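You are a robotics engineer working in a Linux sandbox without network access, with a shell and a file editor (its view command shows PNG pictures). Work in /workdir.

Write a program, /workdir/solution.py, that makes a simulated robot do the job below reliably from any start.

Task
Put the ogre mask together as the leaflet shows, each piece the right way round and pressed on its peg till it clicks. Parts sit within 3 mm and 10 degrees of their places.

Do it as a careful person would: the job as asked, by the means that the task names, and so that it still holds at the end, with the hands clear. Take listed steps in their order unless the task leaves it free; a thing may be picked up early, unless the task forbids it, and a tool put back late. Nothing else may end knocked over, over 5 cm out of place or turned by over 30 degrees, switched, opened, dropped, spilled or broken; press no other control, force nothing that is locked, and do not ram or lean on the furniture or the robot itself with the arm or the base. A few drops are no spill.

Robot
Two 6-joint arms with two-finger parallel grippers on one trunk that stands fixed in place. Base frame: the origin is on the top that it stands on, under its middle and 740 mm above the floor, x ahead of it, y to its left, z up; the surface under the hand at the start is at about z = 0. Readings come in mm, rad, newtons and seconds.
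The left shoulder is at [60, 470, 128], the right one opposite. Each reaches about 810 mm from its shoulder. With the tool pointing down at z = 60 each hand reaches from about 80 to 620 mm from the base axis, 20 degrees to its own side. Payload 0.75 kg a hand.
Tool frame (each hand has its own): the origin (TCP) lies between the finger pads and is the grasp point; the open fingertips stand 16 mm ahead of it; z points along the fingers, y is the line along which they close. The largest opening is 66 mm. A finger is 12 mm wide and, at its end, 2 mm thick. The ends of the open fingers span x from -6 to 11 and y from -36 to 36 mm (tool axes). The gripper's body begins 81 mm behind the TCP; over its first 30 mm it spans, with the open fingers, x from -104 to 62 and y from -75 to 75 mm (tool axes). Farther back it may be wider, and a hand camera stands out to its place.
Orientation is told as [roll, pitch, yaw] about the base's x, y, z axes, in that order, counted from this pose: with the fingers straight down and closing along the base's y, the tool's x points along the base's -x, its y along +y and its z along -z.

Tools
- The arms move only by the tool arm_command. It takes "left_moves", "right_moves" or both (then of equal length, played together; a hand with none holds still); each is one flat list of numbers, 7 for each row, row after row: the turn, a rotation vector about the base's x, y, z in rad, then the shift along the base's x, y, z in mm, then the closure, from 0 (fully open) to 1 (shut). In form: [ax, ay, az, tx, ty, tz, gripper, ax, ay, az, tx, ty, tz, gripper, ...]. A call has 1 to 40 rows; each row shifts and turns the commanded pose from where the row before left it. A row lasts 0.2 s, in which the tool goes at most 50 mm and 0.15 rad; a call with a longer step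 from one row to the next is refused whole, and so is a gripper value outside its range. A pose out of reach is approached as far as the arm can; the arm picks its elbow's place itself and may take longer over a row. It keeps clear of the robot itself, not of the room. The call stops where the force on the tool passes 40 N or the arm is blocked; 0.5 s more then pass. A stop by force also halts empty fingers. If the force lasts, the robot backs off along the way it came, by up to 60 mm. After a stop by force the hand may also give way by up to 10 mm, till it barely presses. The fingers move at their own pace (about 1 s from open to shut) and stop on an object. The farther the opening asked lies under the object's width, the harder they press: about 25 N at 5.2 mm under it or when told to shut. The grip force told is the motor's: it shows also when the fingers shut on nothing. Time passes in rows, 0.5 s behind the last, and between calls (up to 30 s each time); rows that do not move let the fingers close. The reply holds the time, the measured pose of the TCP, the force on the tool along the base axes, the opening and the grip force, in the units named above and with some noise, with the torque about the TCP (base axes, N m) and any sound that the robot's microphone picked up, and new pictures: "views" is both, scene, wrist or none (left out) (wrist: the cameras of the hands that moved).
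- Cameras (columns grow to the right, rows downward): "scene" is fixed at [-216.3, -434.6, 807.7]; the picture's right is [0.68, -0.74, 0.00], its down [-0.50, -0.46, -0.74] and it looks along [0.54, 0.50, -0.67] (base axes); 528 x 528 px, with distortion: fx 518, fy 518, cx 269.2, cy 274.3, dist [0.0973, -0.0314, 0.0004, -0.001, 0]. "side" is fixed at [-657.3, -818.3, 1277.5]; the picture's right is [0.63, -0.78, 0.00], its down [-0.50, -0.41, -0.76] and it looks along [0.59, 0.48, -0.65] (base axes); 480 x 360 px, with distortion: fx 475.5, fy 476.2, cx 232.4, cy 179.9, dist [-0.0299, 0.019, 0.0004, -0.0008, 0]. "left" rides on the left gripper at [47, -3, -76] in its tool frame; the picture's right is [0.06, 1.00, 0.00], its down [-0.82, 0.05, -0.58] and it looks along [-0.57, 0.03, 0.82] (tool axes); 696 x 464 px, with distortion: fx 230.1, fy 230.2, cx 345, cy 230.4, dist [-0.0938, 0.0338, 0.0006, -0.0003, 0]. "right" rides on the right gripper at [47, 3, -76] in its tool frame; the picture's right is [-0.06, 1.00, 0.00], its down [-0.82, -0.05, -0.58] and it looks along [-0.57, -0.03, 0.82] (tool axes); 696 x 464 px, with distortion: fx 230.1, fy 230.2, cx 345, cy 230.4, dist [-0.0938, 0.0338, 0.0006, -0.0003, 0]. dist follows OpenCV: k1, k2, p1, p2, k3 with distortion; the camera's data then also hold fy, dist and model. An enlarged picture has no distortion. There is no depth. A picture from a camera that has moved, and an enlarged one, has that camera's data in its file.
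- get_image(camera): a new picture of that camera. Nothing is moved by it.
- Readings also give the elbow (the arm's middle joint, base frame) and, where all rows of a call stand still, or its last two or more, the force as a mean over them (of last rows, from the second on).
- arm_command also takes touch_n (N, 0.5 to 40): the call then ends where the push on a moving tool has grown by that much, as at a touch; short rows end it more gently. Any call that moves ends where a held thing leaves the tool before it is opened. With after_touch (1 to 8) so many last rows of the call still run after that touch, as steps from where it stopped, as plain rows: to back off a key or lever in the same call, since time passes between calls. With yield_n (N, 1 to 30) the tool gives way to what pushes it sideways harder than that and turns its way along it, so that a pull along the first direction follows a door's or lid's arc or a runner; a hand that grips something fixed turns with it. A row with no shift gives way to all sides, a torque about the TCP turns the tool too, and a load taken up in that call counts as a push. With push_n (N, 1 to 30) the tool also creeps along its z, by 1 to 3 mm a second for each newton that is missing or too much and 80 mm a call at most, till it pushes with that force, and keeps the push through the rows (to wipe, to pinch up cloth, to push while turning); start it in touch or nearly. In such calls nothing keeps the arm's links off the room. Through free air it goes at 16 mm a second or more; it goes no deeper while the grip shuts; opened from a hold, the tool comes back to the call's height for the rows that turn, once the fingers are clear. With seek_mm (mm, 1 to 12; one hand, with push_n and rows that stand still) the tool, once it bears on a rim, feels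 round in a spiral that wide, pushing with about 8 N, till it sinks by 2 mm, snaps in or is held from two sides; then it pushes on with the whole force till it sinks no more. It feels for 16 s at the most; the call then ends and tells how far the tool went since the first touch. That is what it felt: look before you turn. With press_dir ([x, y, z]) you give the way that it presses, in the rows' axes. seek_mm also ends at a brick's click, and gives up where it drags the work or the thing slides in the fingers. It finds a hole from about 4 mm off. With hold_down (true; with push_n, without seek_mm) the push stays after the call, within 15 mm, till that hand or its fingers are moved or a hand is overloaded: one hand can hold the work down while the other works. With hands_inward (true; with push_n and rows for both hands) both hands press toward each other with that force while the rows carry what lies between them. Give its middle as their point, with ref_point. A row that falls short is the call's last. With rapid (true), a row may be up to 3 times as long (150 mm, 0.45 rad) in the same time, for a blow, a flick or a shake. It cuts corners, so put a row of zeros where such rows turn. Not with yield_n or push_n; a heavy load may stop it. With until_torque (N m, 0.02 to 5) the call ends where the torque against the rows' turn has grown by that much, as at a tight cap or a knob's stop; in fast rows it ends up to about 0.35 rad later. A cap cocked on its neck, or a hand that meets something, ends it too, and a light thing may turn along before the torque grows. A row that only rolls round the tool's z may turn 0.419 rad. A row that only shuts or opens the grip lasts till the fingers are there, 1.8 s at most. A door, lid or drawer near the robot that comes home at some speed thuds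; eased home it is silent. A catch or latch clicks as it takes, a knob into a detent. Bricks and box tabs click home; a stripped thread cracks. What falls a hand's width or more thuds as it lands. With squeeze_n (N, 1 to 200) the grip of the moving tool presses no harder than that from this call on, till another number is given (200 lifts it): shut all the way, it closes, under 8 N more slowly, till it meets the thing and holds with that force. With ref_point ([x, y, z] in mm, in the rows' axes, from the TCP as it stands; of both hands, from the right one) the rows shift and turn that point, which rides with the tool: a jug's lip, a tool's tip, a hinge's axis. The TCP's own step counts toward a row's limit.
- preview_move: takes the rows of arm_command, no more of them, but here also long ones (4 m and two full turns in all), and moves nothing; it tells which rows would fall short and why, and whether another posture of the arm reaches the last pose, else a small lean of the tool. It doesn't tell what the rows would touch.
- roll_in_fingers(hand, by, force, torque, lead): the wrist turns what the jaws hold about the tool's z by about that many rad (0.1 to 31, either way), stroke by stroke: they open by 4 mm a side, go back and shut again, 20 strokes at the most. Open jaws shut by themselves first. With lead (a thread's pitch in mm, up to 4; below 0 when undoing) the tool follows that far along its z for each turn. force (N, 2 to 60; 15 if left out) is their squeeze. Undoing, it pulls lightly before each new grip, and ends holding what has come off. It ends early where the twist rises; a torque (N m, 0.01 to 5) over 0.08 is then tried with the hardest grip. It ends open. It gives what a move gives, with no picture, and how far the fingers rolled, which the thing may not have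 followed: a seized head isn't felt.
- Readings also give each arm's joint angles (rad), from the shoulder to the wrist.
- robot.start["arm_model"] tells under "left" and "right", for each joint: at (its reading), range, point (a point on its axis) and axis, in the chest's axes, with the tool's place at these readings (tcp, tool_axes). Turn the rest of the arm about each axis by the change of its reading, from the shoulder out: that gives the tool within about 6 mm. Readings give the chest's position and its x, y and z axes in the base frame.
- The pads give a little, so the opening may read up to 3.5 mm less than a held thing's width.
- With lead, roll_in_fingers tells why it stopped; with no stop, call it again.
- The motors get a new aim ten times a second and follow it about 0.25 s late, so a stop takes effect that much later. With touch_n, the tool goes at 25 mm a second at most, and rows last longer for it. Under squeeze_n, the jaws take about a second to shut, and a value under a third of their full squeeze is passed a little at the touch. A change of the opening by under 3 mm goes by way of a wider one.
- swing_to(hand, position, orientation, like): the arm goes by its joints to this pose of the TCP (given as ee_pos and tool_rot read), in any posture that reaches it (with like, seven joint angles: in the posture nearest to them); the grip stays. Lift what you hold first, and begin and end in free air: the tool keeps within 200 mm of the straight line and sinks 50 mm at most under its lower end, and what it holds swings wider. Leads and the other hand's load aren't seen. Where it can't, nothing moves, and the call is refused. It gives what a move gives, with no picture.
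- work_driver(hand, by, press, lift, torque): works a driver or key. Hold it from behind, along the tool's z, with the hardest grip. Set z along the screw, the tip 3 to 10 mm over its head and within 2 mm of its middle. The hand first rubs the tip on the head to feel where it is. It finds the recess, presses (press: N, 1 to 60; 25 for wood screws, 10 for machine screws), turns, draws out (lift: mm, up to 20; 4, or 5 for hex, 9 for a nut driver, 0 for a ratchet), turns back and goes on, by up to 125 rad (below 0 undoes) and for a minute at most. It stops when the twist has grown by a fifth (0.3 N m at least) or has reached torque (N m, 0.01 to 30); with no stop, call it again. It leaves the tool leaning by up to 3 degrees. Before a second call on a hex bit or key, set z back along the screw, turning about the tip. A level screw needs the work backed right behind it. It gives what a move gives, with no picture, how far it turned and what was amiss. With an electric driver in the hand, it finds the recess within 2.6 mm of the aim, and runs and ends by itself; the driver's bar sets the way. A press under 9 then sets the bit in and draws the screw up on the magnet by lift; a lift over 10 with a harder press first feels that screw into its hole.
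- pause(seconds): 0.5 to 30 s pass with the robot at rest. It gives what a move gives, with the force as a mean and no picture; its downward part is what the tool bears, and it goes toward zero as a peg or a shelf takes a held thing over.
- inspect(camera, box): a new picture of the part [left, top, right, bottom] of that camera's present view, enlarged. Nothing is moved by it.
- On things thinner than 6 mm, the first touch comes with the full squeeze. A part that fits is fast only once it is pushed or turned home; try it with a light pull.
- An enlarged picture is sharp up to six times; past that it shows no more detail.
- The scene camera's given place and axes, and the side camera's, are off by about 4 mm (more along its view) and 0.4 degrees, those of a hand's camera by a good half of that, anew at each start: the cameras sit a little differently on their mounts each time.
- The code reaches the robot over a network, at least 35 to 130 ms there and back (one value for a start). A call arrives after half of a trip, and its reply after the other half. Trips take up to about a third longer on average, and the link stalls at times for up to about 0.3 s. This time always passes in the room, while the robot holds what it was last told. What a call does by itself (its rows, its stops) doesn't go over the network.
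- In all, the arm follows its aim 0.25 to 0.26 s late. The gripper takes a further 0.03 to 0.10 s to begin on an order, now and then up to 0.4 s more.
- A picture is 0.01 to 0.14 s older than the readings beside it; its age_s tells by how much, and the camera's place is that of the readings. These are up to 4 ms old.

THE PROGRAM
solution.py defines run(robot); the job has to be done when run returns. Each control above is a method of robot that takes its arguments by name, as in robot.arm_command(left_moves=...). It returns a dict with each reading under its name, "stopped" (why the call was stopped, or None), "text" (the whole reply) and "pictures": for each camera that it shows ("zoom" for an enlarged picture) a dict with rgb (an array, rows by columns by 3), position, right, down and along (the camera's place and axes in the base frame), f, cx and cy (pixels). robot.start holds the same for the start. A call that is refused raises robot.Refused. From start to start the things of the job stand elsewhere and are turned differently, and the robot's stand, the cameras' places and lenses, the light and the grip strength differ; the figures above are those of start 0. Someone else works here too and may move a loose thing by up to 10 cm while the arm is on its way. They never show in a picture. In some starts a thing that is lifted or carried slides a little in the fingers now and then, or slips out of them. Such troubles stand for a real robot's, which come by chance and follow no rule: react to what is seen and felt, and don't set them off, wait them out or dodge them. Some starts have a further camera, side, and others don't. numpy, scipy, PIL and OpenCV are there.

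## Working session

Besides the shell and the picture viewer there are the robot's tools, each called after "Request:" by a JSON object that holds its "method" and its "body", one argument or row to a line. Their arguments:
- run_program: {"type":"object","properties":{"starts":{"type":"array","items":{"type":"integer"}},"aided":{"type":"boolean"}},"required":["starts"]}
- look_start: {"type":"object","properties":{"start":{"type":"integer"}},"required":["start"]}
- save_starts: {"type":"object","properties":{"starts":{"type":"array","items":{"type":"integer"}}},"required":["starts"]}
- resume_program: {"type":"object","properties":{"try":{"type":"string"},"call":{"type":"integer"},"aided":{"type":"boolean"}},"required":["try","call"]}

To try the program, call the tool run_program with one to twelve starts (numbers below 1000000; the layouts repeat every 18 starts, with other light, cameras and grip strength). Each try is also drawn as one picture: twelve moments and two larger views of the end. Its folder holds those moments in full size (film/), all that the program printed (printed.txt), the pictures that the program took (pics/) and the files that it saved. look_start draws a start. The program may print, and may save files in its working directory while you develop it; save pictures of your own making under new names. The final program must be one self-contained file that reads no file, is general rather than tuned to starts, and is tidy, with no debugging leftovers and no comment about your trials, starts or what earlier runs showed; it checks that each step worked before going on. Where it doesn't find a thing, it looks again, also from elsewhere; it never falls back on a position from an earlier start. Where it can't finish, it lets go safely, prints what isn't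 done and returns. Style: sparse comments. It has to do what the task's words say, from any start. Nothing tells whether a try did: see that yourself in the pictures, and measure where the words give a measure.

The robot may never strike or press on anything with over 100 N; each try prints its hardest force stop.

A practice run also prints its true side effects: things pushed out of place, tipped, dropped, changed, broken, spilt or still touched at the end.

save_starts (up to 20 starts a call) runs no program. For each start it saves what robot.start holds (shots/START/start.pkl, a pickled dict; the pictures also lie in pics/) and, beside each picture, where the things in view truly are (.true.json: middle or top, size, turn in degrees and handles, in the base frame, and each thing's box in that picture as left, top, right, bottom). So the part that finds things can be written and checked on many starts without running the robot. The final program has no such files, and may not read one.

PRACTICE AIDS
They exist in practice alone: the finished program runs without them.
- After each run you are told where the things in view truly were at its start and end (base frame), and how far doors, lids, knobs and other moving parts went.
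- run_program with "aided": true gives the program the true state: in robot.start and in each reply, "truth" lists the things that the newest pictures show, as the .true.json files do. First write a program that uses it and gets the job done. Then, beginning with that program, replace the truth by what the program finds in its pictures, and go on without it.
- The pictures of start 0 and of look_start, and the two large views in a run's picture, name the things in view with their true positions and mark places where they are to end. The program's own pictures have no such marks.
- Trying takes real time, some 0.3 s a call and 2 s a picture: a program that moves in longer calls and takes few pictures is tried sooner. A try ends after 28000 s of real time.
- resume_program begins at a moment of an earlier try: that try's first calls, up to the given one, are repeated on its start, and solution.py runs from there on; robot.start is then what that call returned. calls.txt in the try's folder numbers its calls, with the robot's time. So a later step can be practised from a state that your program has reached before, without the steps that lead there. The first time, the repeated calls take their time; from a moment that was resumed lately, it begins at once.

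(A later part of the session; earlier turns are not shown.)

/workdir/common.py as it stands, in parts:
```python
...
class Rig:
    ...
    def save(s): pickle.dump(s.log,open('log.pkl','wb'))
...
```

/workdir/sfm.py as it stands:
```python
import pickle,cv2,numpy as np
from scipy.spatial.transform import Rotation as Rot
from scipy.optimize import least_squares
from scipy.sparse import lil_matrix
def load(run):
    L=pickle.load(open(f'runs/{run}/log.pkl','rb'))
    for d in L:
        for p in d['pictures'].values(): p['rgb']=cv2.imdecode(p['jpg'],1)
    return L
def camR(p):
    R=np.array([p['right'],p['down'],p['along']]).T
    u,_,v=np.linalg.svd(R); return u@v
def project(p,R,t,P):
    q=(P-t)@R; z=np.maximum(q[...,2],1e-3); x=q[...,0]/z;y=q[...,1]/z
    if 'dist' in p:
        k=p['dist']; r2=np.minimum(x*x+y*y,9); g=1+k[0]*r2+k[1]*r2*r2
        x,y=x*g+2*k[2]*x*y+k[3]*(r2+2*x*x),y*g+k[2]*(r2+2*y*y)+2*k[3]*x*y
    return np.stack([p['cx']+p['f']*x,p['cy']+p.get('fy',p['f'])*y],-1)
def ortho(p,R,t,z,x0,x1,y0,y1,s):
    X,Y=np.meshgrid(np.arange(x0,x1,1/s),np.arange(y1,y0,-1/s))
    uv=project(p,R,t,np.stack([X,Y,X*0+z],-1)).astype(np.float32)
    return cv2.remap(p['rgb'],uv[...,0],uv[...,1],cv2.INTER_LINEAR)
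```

View /workdir/v/a.png

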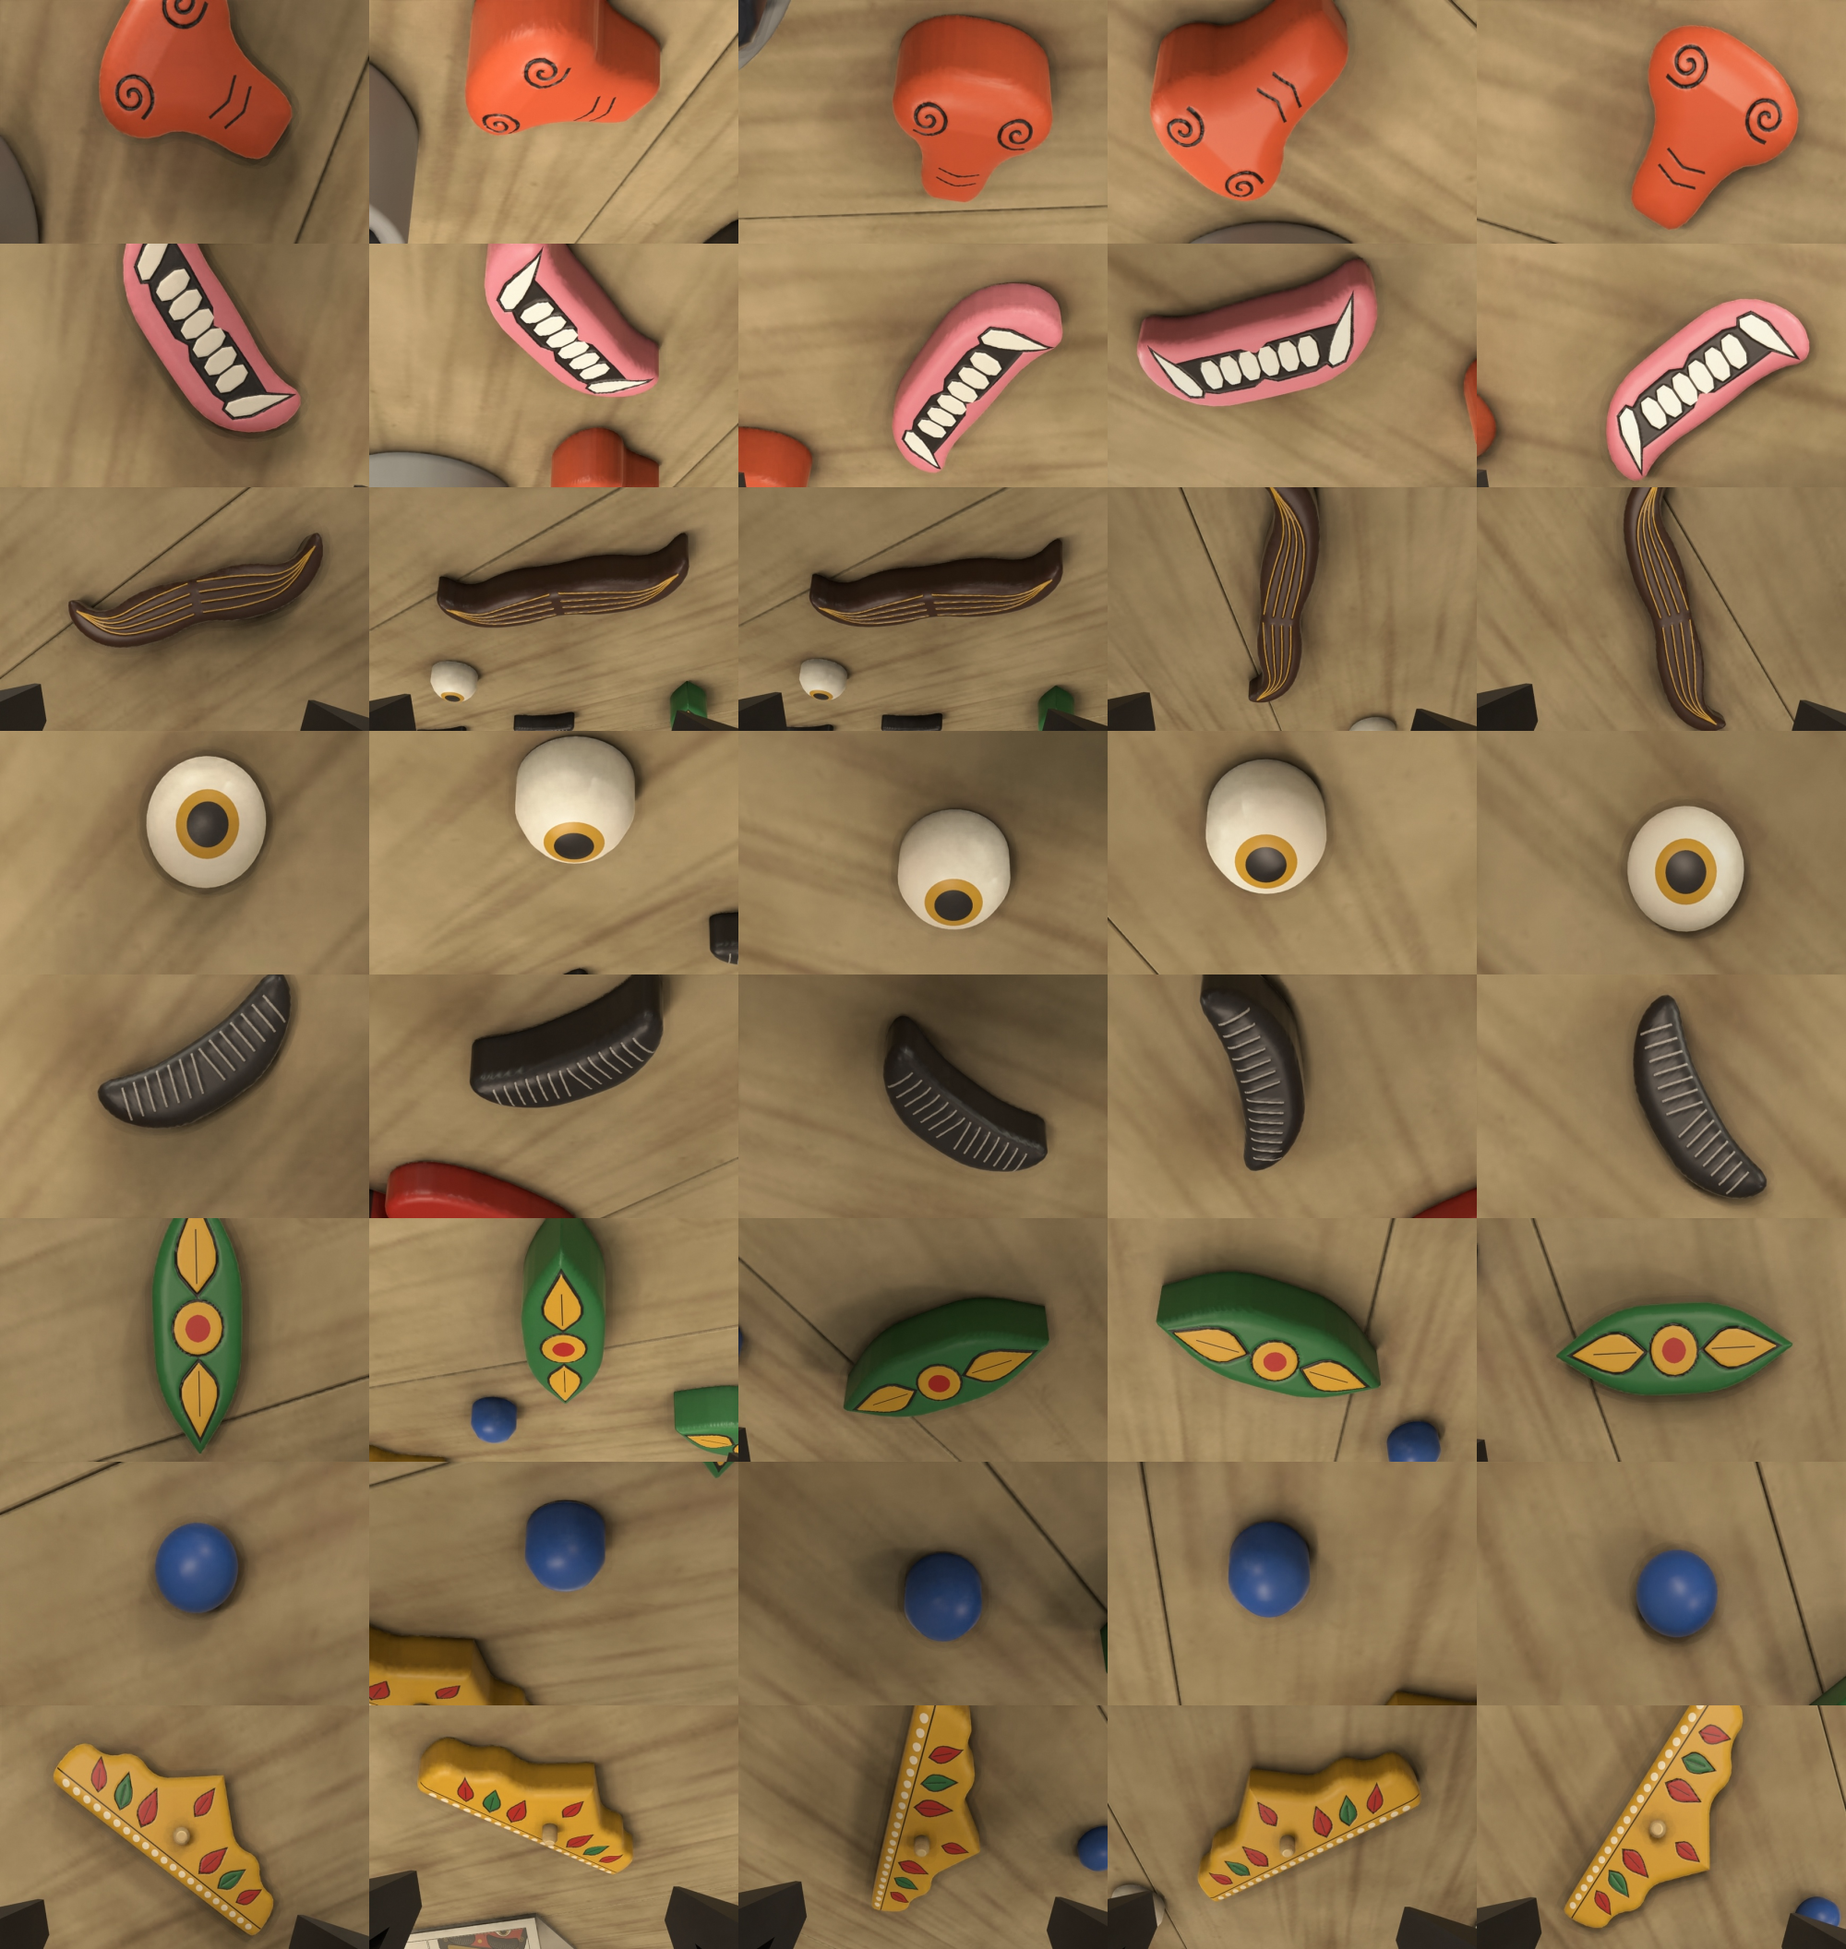

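View /workdir/v/b.png

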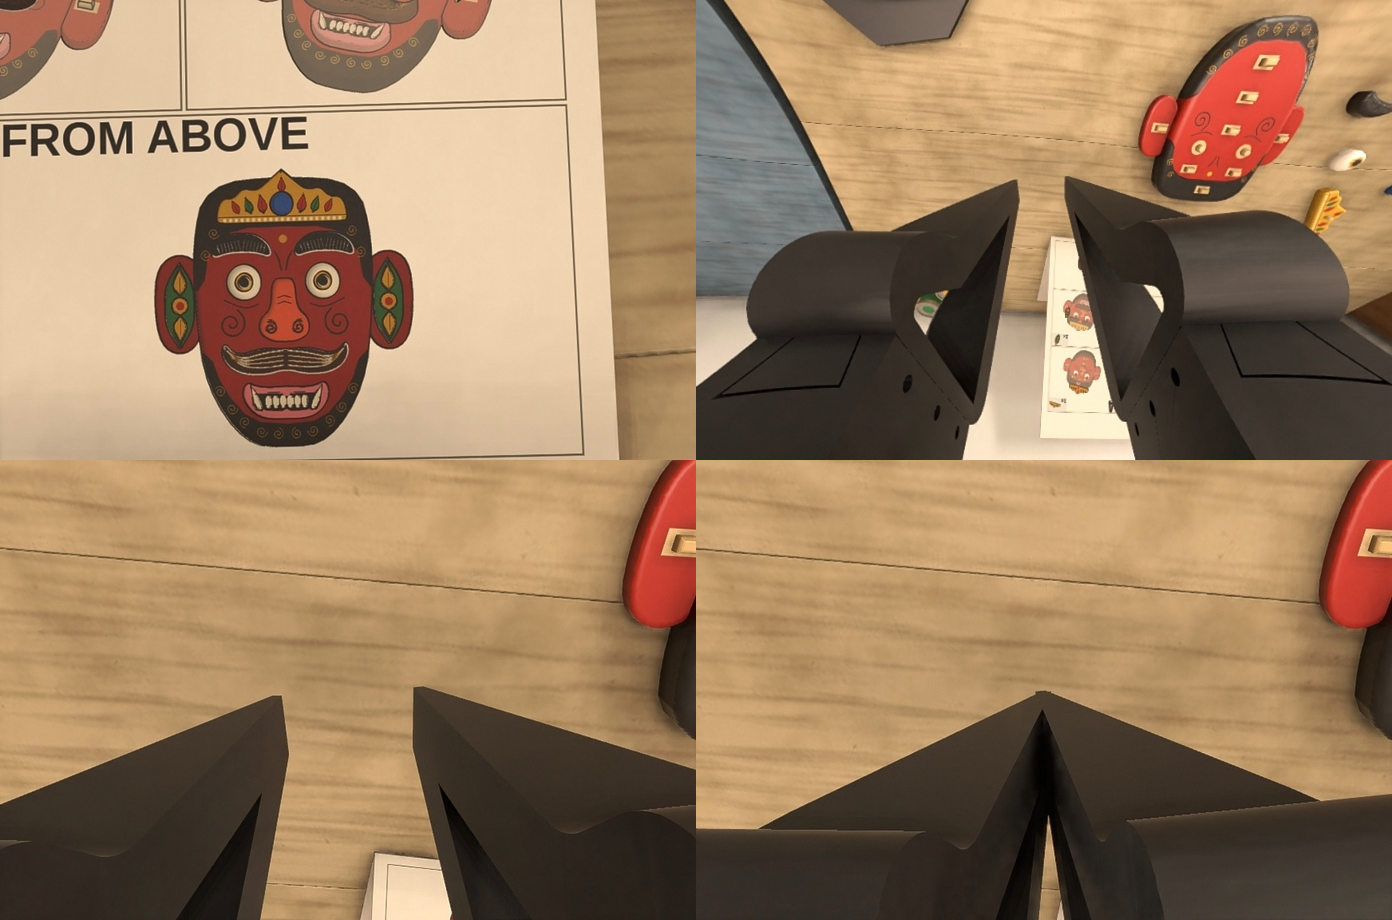

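```bash
cd /workdir; cat > s4.py <<'E'
from sfm import *
L=load('005_start10')
W=[d['pictures']['right'] for d in L if d['tag'][0]=='m' and not d['tag'].endswith('z')]
Z=[d['pictures']['zoom'] for d in L if d['tag'].endswith('z')]
poses=pickle.load(open('poses2.pkl','rb'))
pw=[(R@camR(z).T@camR(w),t+R@camR(z).T@(w['position']-z['position'])) for (R,t),z,w in zip(poses,Z,W)]
Rm=Rot.from_euler('z',-98,degrees=True).as_matrix(); tm=np.array([286,-77,30.])
out=[]
for name,T in (('eye',(351,137,19)),('eye',(223,210,19)),('jewel',(411,250,8)),('ear',(361,307,20)),('ear',(454,351,20))):
    X=Rm.T@(np.array(T)-tm); X0=X.copy(); X=X/1.02
    for it in range(3):
        obs=[]
        for w,(R,t) in zip(W,pw):
            u=project(w,R,t,X)
            if not(15<u[0]<680 and 15<u[1]<450): continue
            x,y=u.astype(int); k=12 if it==0 else 6; p=w['rgb'][y-k:y+k+1,x-k:x+k+1].astype(float)
            if name=='eye':
                if (p.min(2)>150).sum()<10: continue
                m=(p.max(2)<100)
            elif name=='jewel': m=p[...,2]>p[...,0]*1.2
            else:
                if (p[...,1]>p[...,0]*1.2).sum()<5: continue
                m=p[...,0]>1.9*p[...,1]
            if 2<m.sum()<200: yy,xx=np.nonzero(m); obs.append((w,R,t,np.array([x-k+xx.mean(),y-k+yy.mean()])))
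        if len(obs)<3: break
        r=least_squares(lambda X:np.concatenate([project(w,R,t,X)-u for w,R,t,u in obs]),X,loss='cauchy',f_scale=.5); X=r.x
    print(name,len(obs),X0.round(1),X.round(1),np.median(abs(r.fun)).round(2),np.linalg.norm(X0[:2])/np.linalg.norm(X[:2]))
for i,(R,t) in enumerate(poses[:0]): pass
def sweep(box,zs,ids):
    c=[]
    for z in zs:
        S=np.stack([(lambda a:np.clip((a[...,1]/(a[...,0]+1.)-.3)/.3,0,1))(ortho(Z[i],*poses[i],z,*box,6).astype(np.float32)) for i in ids]); c.append(S.var(0).mean())
    return round(zs[np.argmin(c)],2),round(min(c),4)
print(sweep((-92,-84,-10,14),np.arange(-20,-5,.1),(0,1,2,3,13,15)),sweep((84,92,-10,14),np.arange(-20,-5,.1),(0,1,2,7,8,14)))
E
python3 s4.py
```

```text
eye 8 [-221.    34.6  -11. ] [-218.1   32.7  -12.6] 0.18 1.0140443729814468
eye 6 [-275.4 -102.3  -11. ] [-266.6  -98.8   -6.5] 0.23 1.0334247253288371
jewel 11 [-341.2   78.3  -22. ] [-333.8   76.2  -24.4] 0.16 1.0225152320125945
ear 2 [-390.7   20.8  -10. ] [-383.    20.4   -9.8] 0.16 1.0200000000000002
ear 0 [-447.2  106.8  -10. ] [-438.4  104.7   -9.8] 0.16 1.02
(np.float64(-15.6), np.float32(0.0035)) (np.float64(-14.5), np.float32(0.0081))
```

```bash
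cd /workdir; cat > s5.py <<'E'
from sfm import *
L=load('005_start10')
Z=[d['pictures']['zoom'] for d in L if d['tag'].endswith('z')]
poses=[(R,t*1.025) for R,t in pickle.load(open('poses2.pkl','rb'))]
pickle.dump(poses,open('poses3.pkl','wb'))
s=8
S=[]
for i in (0,1,2,3,7,8,9,10,11,12,13,14,15):
    o=ortho(Z[i],*poses[i],0,-80,80+1e-6,-120-1e-6,110,s)
    S+=[o[:,80*s:],o[:,80*s::-1]]
S=np.stack(S); S=np.ma.masked_array(S,S.max(-1,keepdims=True).repeat(3,-1)==0)
im=np.ma.median(S,0).filled(0).astype(np.uint8); np.save('half.npy',im)
v=im.copy()
for x in range(0,81,10): cv2.line(v,(x*s,0),(x*s,1900),(0,255,255),1) if 0 else None
for y in range(-120,111,10):
    for x in range(0,81,10): cv2.circle(v,(x*s,(110-y)*s),2,(0,255,255),-1)
    cv2.putText(v,str(y),(605,(110-y)*s-4),0,.45,(0,0,0),1)
cv2.imwrite('v/a.png',np.hstack([v[:920],v[920:1840]])[...,::-1])
E
python3 s5.py
```

```text
(no output)
```

View /workdir/v/a.png

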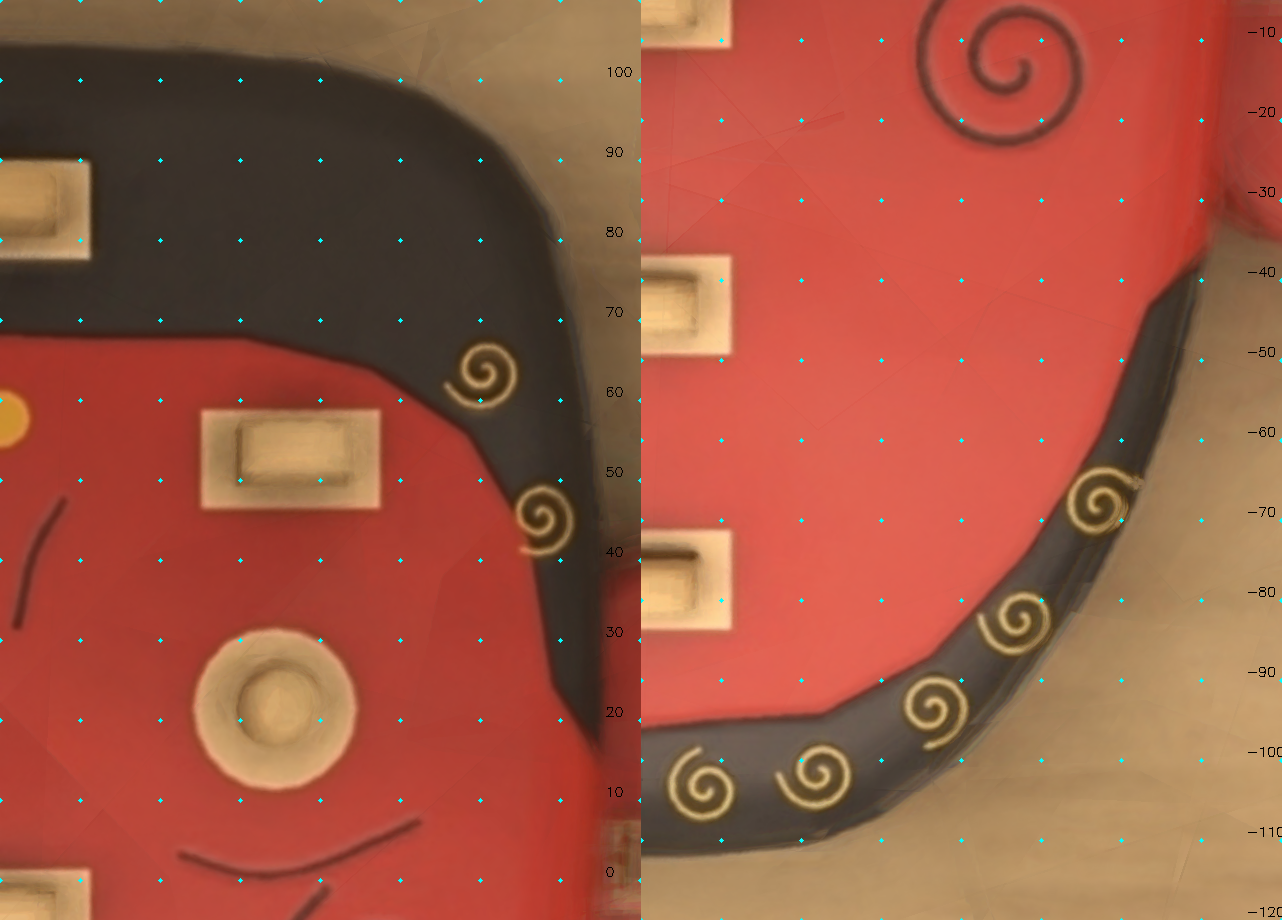

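```bash
cd /workdir; cat > s6.py <<'E'
from sfm import *
from scipy.ndimage import map_coordinates as mc, gaussian_filter as gf
from scipy.optimize import minimize
im=np.load('half.npy').astype(float); s=8
def at(f,p): return mc(f,[(110-p[:,1])*s,p[:,0]*s],order=1)
t=np.linspace(0,1,150)
def sp(x,y,a,r0,r1,turn): r=r1+(r0-r1)*t; th=np.radians(a+turn*t); return np.c_[x+r*np.cos(th),y+r*np.sin(th)]
g=gf(im[...,1],1.5)-gf(im[...,1],6)
L=lambda px,py:np.array([px/8,110-py/8]); R=lambda px,py:np.array([(px-641)/8,-5-py/8])
for c,e in ((L(484,372),L(446,385)),(L(541,518),L(522,550)),(R(1100,503),R(1138,484)),(R(1018,620),R(980,617)),(R(932,708),R(926,746)),(R(817,774),R(779,773)),(R(704,788),R(698,749))):
    a=np.degrees(np.arctan2(*(e-c)[::-1])); best=None
    for d in (1,-1):
        r=minimize(lambda x:-at(g,sp(x[0],x[1],x[2]*10,0.6,4.8,d*650)).mean(),[*c,a/10],method='Powell')
        if best is None or r.fun<best[0].fun: best=r,d
    r,d=best
    r2=minimize(lambda x:-at(g,sp(x[0],x[1],x[2]*10,x[3],x[4],d*650)).mean(),[*r.x,.6,4.8],method='Nelder-Mead')
    print(d,round(a),(r.x+[0,4.8,0]).round(2),round(r.fun),r2.x[3:].round(2))
g=gf(im[...,0],1.5)-gf(im[...,0],6)
c=R(1012,63); e=L(328,888); a=np.degrees(np.arctan2(*(e-c)[::-1]))
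r=minimize(lambda x:at(g,sp(x[0],x[1],a,x[2],x[3],x[4]*10)).mean(),[*c,1.5,13,62],method='Nelder-Mead');print(a,r.x+[0,4.8,0,0,0],r.fun)
f=lambda l:print([tuple(float(round(v,1)) for v in p+[0,4.8]) for p in l])
f([L(0,336),L(245,339),L(375,371),L(468,435),L(531,542),L(552,685),L(597,748)])
f([R(1203,254),R(1148,306),R(1099,438),R(1030,550),R(932,654),R(824,713),R(641,728)])
f([L(64,500),L(36,550),L(26,585),L(17,627)]);f([L(182,856),L(225,870),L(270,876),L(320,866),L(419,822)])
L5=load('005_start10'); Z=[d['pictures']['zoom'] for d in L5 if d['tag'].endswith('z')]; poses=pickle.load(open('poses3.pkl','rb'))
# ear plate: outer corners in each view, on the planes -14..-17
for z in (-14.5,-15,-15.5,-16):
  row=[]
  for sg,ids in ((-1,(0,1,2,3,7,8,13,15)),(1,(0,1,2,4,5,7,8,14,16))):
    E=[]
    for i in ids:
        o=ortho(Z[i],*poses[i],z,*(sorted((sg*84,sg*108))),-15,20,10).astype(np.float32)[:,::sg]; m=np.clip((o[...,1]/(o[...,0]+1)-.38)/.3,0,1)
        rows=m[:,125:150].mean(1); ys=np.nonzero(rows>.5)[0]
        if len(ys)<50: continue
        xs=np.nonzero(m[ys[0]+4:ys[0]+14].mean(0)>.5)[0]; xs2=np.nonzero(m[ys[-1]-14:ys[-1]-4].mean(0)>.5)[0]
        if len(xs) and len(xs2): E.append((20-ys[0]/10+4.8,20-ys[-1]/10+4.8,84+min(xs[-1],xs2[-1])/10))
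    E=np.array(E); row.append((np.median(E,0).round(2),np.median(abs(E-np.median(E,0)),0).round(2)))
  print(z,row)
E
python3 s6.py
```

```text
1 -161 [ 60.4   68.43 -18.63] -35 [0.44 5.02]
1 -121 [ 67.45  50.3  -15.34] -32 [0.23 4.71]
1 27 [ 57.28 -63.23  -1.3 ] -34 [0.46 4.99]
1 175 [ 47.22 -77.49  14.02] -36 [0.38 4.84]
1 -99 [ 36.26 -88.64 -13.1 ] -42 [0.28 4.7 ]
1 178 [ 22.14 -96.75  15.03] -43 [0.24 4.73]
1 99 [  8.04 -98.7    7.11] -43 [0.25 4.76]
114.35300917502964 [46.35336691 -8.1771443   1.53700878 12.57059798 60.14655425] -24.988902319508373
[(0.0, 72.8), (30.6, 72.4), (46.9, 68.4), (58.5, 60.4), (66.4, 47.0), (69.0, 29.2), (74.6, 21.3)]
[(70.2, -32.0), (63.4, -38.4), (57.2, -55.0), (48.6, -69.0), (36.4, -82.0), (22.9, -89.3), (0.0, -91.2)]
[(8.0, 52.3), (4.5, 46.0), (3.2, 41.7), (2.1, 36.4)]
[(22.8, 7.8), (28.1, 6.0), (33.8, 5.3), (40.0, 6.6), (52.4, 12.0)]
-14.5 [(array([ 14.05,   1.8 , 101.1 ]), array([0.1 , 0.05, 0.25])), (array([ 14.1,   1.6, 101.7]), array([0.2, 0.1, 0.2]))]
-15 [(array([ 14.15,   1.8 , 101.35]), array([0.05, 0.05, 0.2 ])), (array([ 14.2,   1.7, 101.8]), array([0.2, 0. , 0.1]))]
-15.5 [(array([ 14.2 ,   1.85, 101.55]), array([0.1 , 0.05, 0.1 ])), (array([ 14.2,   1.7, 102. ]), array([0.1, 0. , 0.1]))]
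-16 [(array([ 14.2,   1.9, 101.7]), array([0.05, 0.05, 0.1 ])), (array([ 14.4,   1.8, 102.1]), array([0.1, 0. , 0.1]))]
```

```bash
cd /workdir
cat > s7.py <<'E'
from sfm import *
L=load('006_start10'); D={d['tag']:d for d in L}
TR=dict(nose=(96,55,15,-114),mouth=(68,150,8,-50),mous=(206,320,8,61),eye=(223,210,10,0),brow=(279,106,8,-116),ear=(361,307,10,-114),jewel=(411,250,8,0),diadem=(449,177,12,18))
out={};V=[];O=[]
for n,T in TR.items():
    for i in range(5):
        p=D[f'{n}{i}z']['pictures']['zoom']; im=p['rgb']; f=cv2.GaussianBlur(im,(0,0),1).astype(np.float32)+8
        l=np.log(f/np.median(f.reshape(-1,3),0)); a=l[...,0]-l[...,1]; b=l[...,2]-l[...,1]; v=l.mean(2)
        m={'nose':a>.35,'mouth':(b>.13)|(a>.2)|(v<-.9),'mous':(v<-.85)|((a>.17)&(v<-.3)),'eye':b>.09,'brow':(v<-.85)|(b>.1),'ear':(a<-.3),'jewel':b>.4,'diadem':(b<-.35)}[n].astype(np.uint8)
        m=cv2.morphologyEx(m,cv2.MORPH_CLOSE,np.ones((7,7)));m=cv2.morphologyEx(m,cv2.MORPH_OPEN,np.ones((3,3)))
        c=project(p,camR(p),p['position'],np.array(T[:3],float))
        cs=[k for k in cv2.findContours(m,cv2.RETR_EXTERNAL,cv2.CHAIN_APPROX_NONE)[0] if cv2.contourArea(k)>4000]
        k=min(cs,key=lambda k:np.linalg.norm(k[:,0].mean(0)-c))
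        if n=='eye': k=cv2.convexHull(np.vstack([k,np.argwhere((b<-.4)&(cv2.dilate(cv2.drawContours(m*0,[k],-1,1,-1),np.ones((99,99)))>0)&(v>-.1))[:,None,::-1]]).astype(np.int32))
        m=cv2.drawContours(m*0,[k],-1,1,-1)
        g=np.where(cv2.erode(m,np.ones((9,9))),1,np.where(m,3,np.where(cv2.dilate(m,np.ones((13,13))),2,0))).astype(np.uint8)
        cv2.grabCut(im,g,None,np.zeros((1,65)),np.zeros((1,65)),2,cv2.GC_INIT_WITH_MASK); m=g&1
        out[n,i]=m
        v=im.copy(); cv2.drawContours(v,cv2.findContours(m,0,1)[0],-1,(0,255,255),2); V.append(cv2.resize(v,(300,198),interpolation=cv2.INTER_AREA))
pickle.dump(out,open('seg.pkl','wb'))
cv2.imwrite('v/a.png',np.vstack([np.hstack(V[r*5:r*5+5]) for r in range(8)])[...,::-1])
E
python3 s7.py
```

```text
(no output)
```

View /workdir/v/a.png

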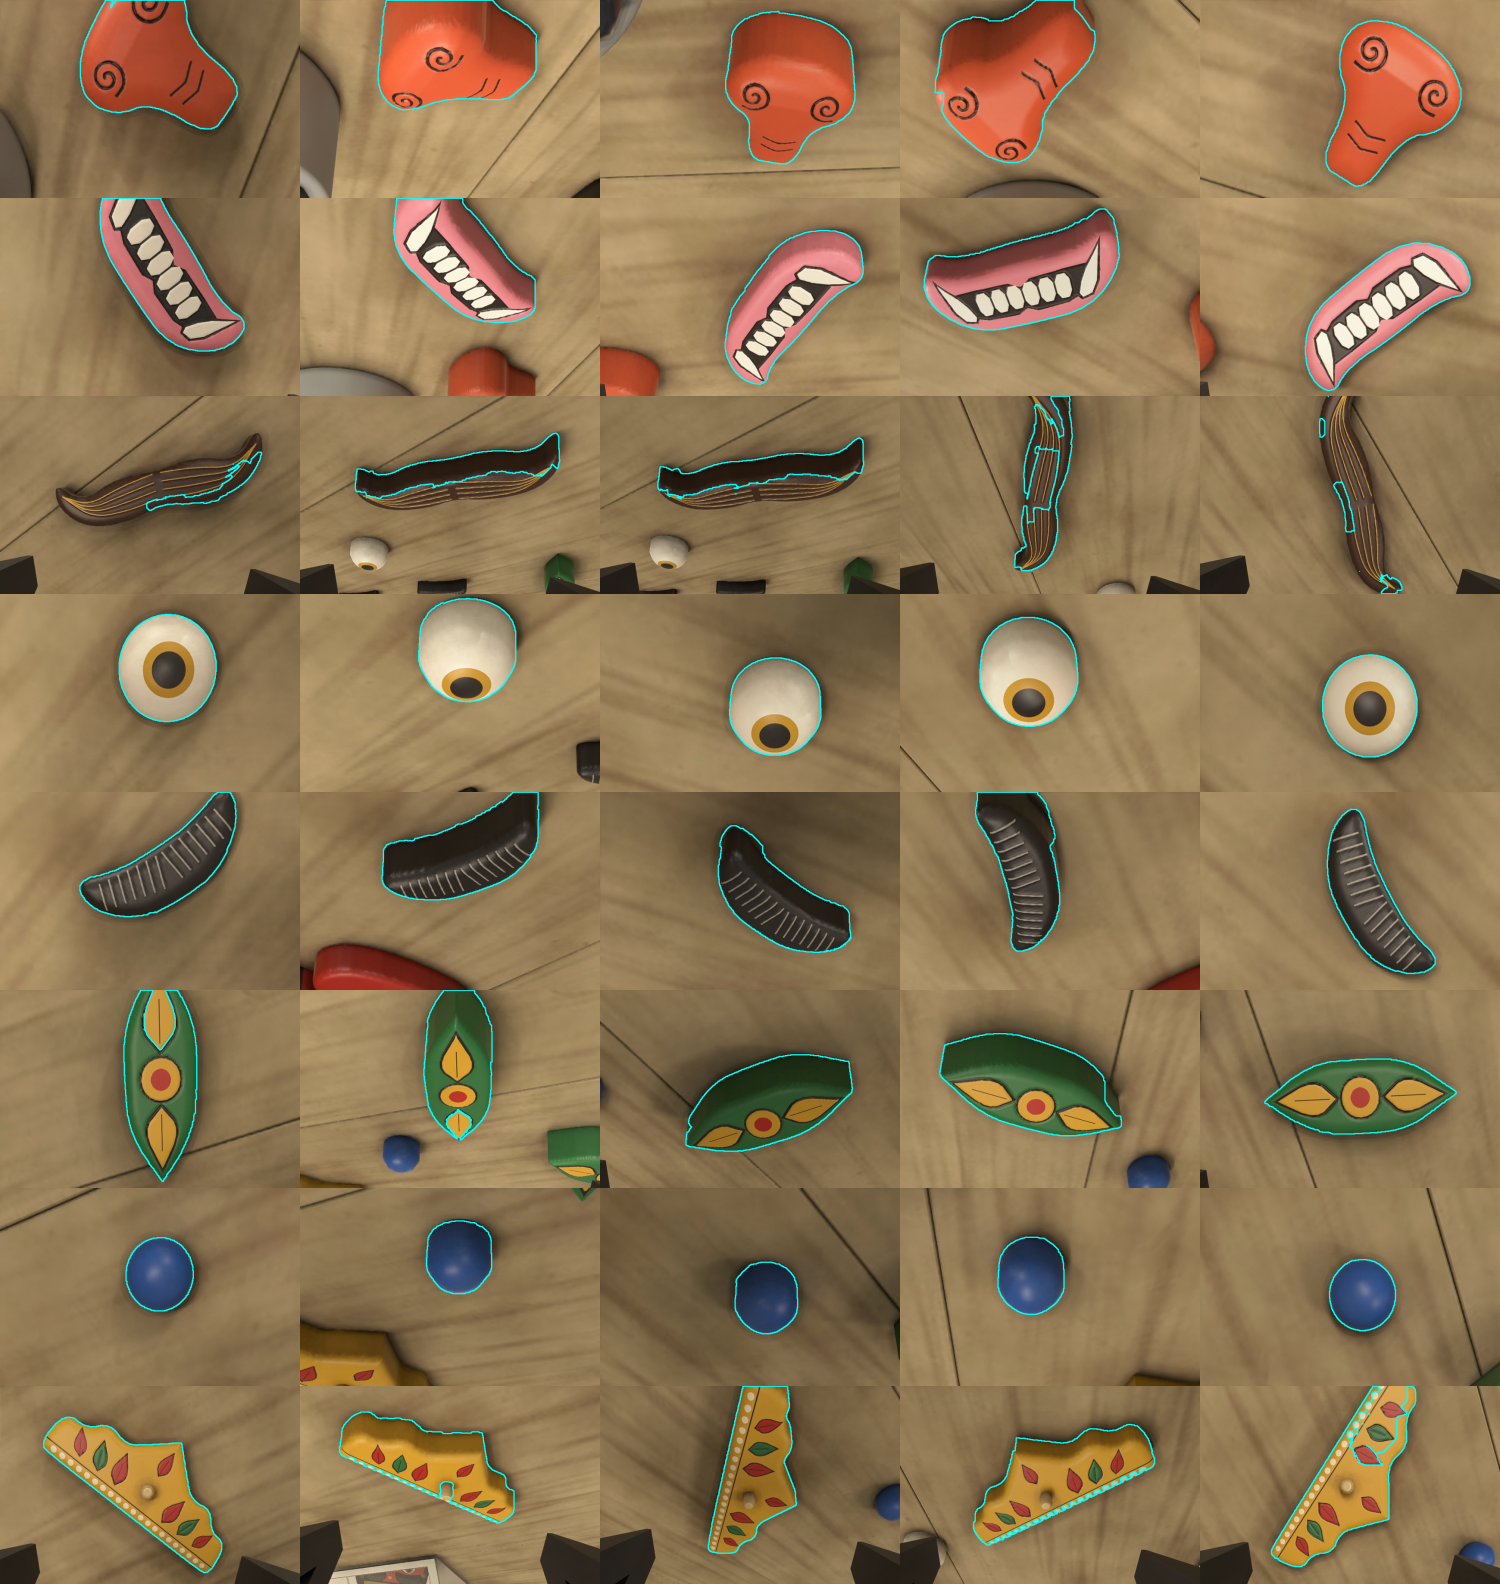

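```bash
cd /workdir; cat > s8.py <<'E'
from sfm import *
L=load('006_start10'); D={d['tag']:d for d in L}
im=D['leafz2']['pictures']['zoom']['rgb'][::-1,::-1].copy()
# leaflet landmarks -> mask frame
src=np.float32([[282.5,239],[212.5,233.5],[351.5,230],[228.5,322.5],[341.5,319],[279.5,434.5],[298.5,434]])
dst=np.float32([[0,62.5],[-60.4,68.4],[60.4,68.4],[-46.35,-8.2],[46.35,-8.2],[-8,-98.7],[8,-98.7]])
s=5; H,_=cv2.findHomography(src,(dst*[1,-1]+120)*s)
o=cv2.warpPerspective(im,H,(240*s,240*s),flags=cv2.INTER_CUBIC)
for x,y in [(0,0),(34.45,26.2),(36.35,57.4),(0,88.55),(0,-38.3),(0,-72.7),(90.5,8),(60.4,68.4),(46.35,-8.2),(8,-98.7),(36.3,-88.6),(57.3,-63.2),(67.45,50.3)]:
    for sg in(1,-1): cv2.drawMarker(o,(int((sg*x+120)*s),int((120-y)*s)),(0,255,255),0,14)
cv2.imwrite('v/a.png',o[...,::-1])
E
python3 s8.py
```

```text
(no output)
```

View /workdir/v/a.png

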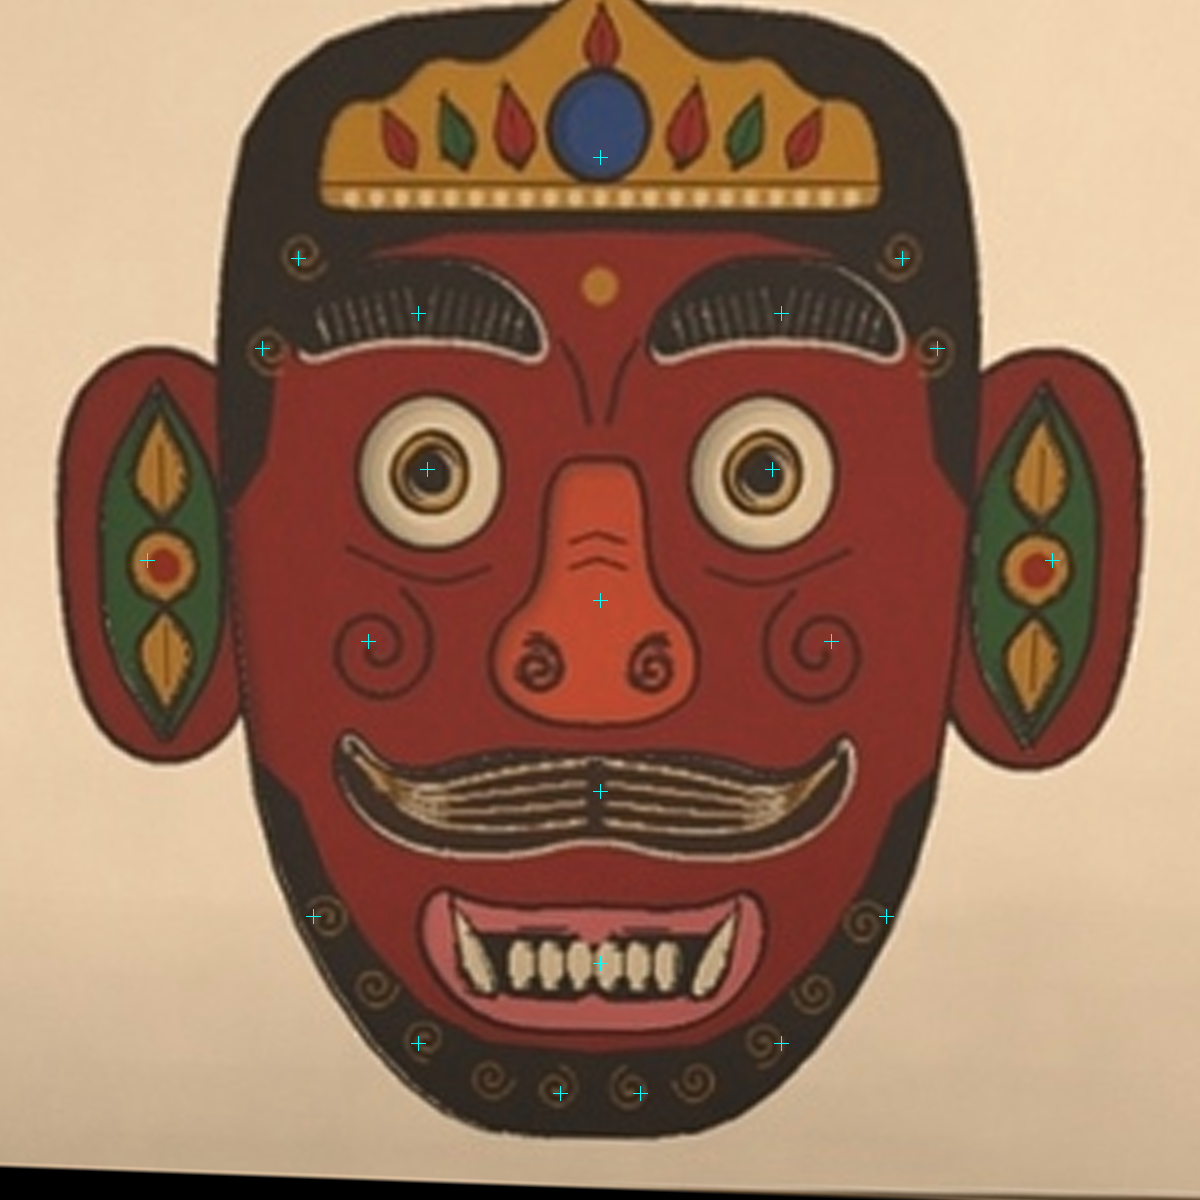

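```bash
cd /workdir; cat >> s8.py <<'E'
a=np.float32([(301,258),(901,257),(268,351),(934,351),(381,648),(813,652),(326,916),(864,921),(375,988),(813,992),(422,1040),(765,1043),(491,1078),(694,1081),(558,1087),(627,1088),(599,286)])
b=np.float32([(sg*x,y) for x,y in[(60.4,68.4),(67.45,50.3),(46.35,-8.2),(57.3,-63.2),(47.2,-77.5),(36.3,-88.6),(22.1,-96.75),(8,-98.7)] for sg in(-1,1)]+[(0,62.55)])
H2,_=cv2.findHomography(a,(b*[1,-1]+[120,130])*s); print(abs(cv2.perspectiveTransform(a[None],H2)[0]-(b*[1,-1]+[120,130])*s).mean(0)/s)
o=cv2.warpPerspective(im,H2@H,(240*s,230*s),flags=cv2.INTER_CUBIC)
for x,y in [(0,0),(34.45,26.2),(36.35,57.4),(0,88.55),(0,-38.3),(0,-72.7),(90.5,8)]:
    for sg in(1,-1): cv2.drawMarker(o,(int((sg*x+120)*s),int((130-y)*s)),(0,255,255),0,14)
cv2.imwrite('v/a.png',o[:,400:,::-1])
seg=pickle.load(open('seg.pkl','rb'))
TR=dict(nose=(96,55,20,-114,4),mouth=(68,150,13,-50,4),mous=(206,320,13,61,0),eye=(223,210,12,0,4),brow=(279,106,13,-116,4),ear=(361,307,18,-114,4),jewel=(411,250,10,0,4),diadem=(449,177,14,18,0))
O={}
for n,T in TR.items():
    p=D[f'{n}{T[4]}z']['pictures']['zoom']; Rm=Rot.from_euler('z',T[3],degrees=True).as_matrix(); R=Rm.T@camR(p); t=Rm.T@(p['position']-[T[0],T[1],0])
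    if n!='mous':
        m=ortho({**p,'rgb':seg[n,T[4]]},R,t,T[2],-80,80,-80,80,4); yy,xx=np.nonzero(m); c=np.array([(xx.min()+xx.max())/8-80,80-(yy.min()+yy.max())/8,0]); t=t-c; print(n,c,np.ptp(xx)/4,np.ptp(yy)/4)
    w={'mous':70,'diadem':62,'mouth':42}.get(n,30); h={'ear':40,'nose':30,'mous':30,'diadem':28}.get(n,20)
    o=ortho(p,R,t,T[2],-w,w,-h,h,8)
    for x in range(-70,71,10):
        for y in range(-40,41,10): cv2.circle(o,((x+w)*8,(h-y)*8),2 if x or y else 4,(0,255,255),-1)
    O[n]=o
C=np.zeros((1250,1650,3),np.uint8)
for n,(x,y) in dict(mous=(0,0),diadem=(0,480),mouth=(0,928),nose=(1130,0),ear=(1130,480),brow=(680,928)).items(): o=O[n]; C[y:y+o.shape[0],x:x+o.shape[1]]=o
cv2.imwrite('v/b.png',C[...,::-1])
E
python3 s8.py
```

```text
[0.4333449  0.21128058]
nose [-9.75  -2.625  0.   ] 43.0 50.25
mouth [-6.125  8.375  0.   ] 71.75 29.25
eye [-0.75   6.375  0.   ] 29.0 29.25
brow [-5.875 -3.75   0.   ] 49.75 18.5
ear [-1.5   -3.125  0.   ] 25.0 69.75
jewel [-2.625  2.75   0.   ] 19.75 20.0
diadem [-0.625  4.5    0.   ] 112.25 45.0
```

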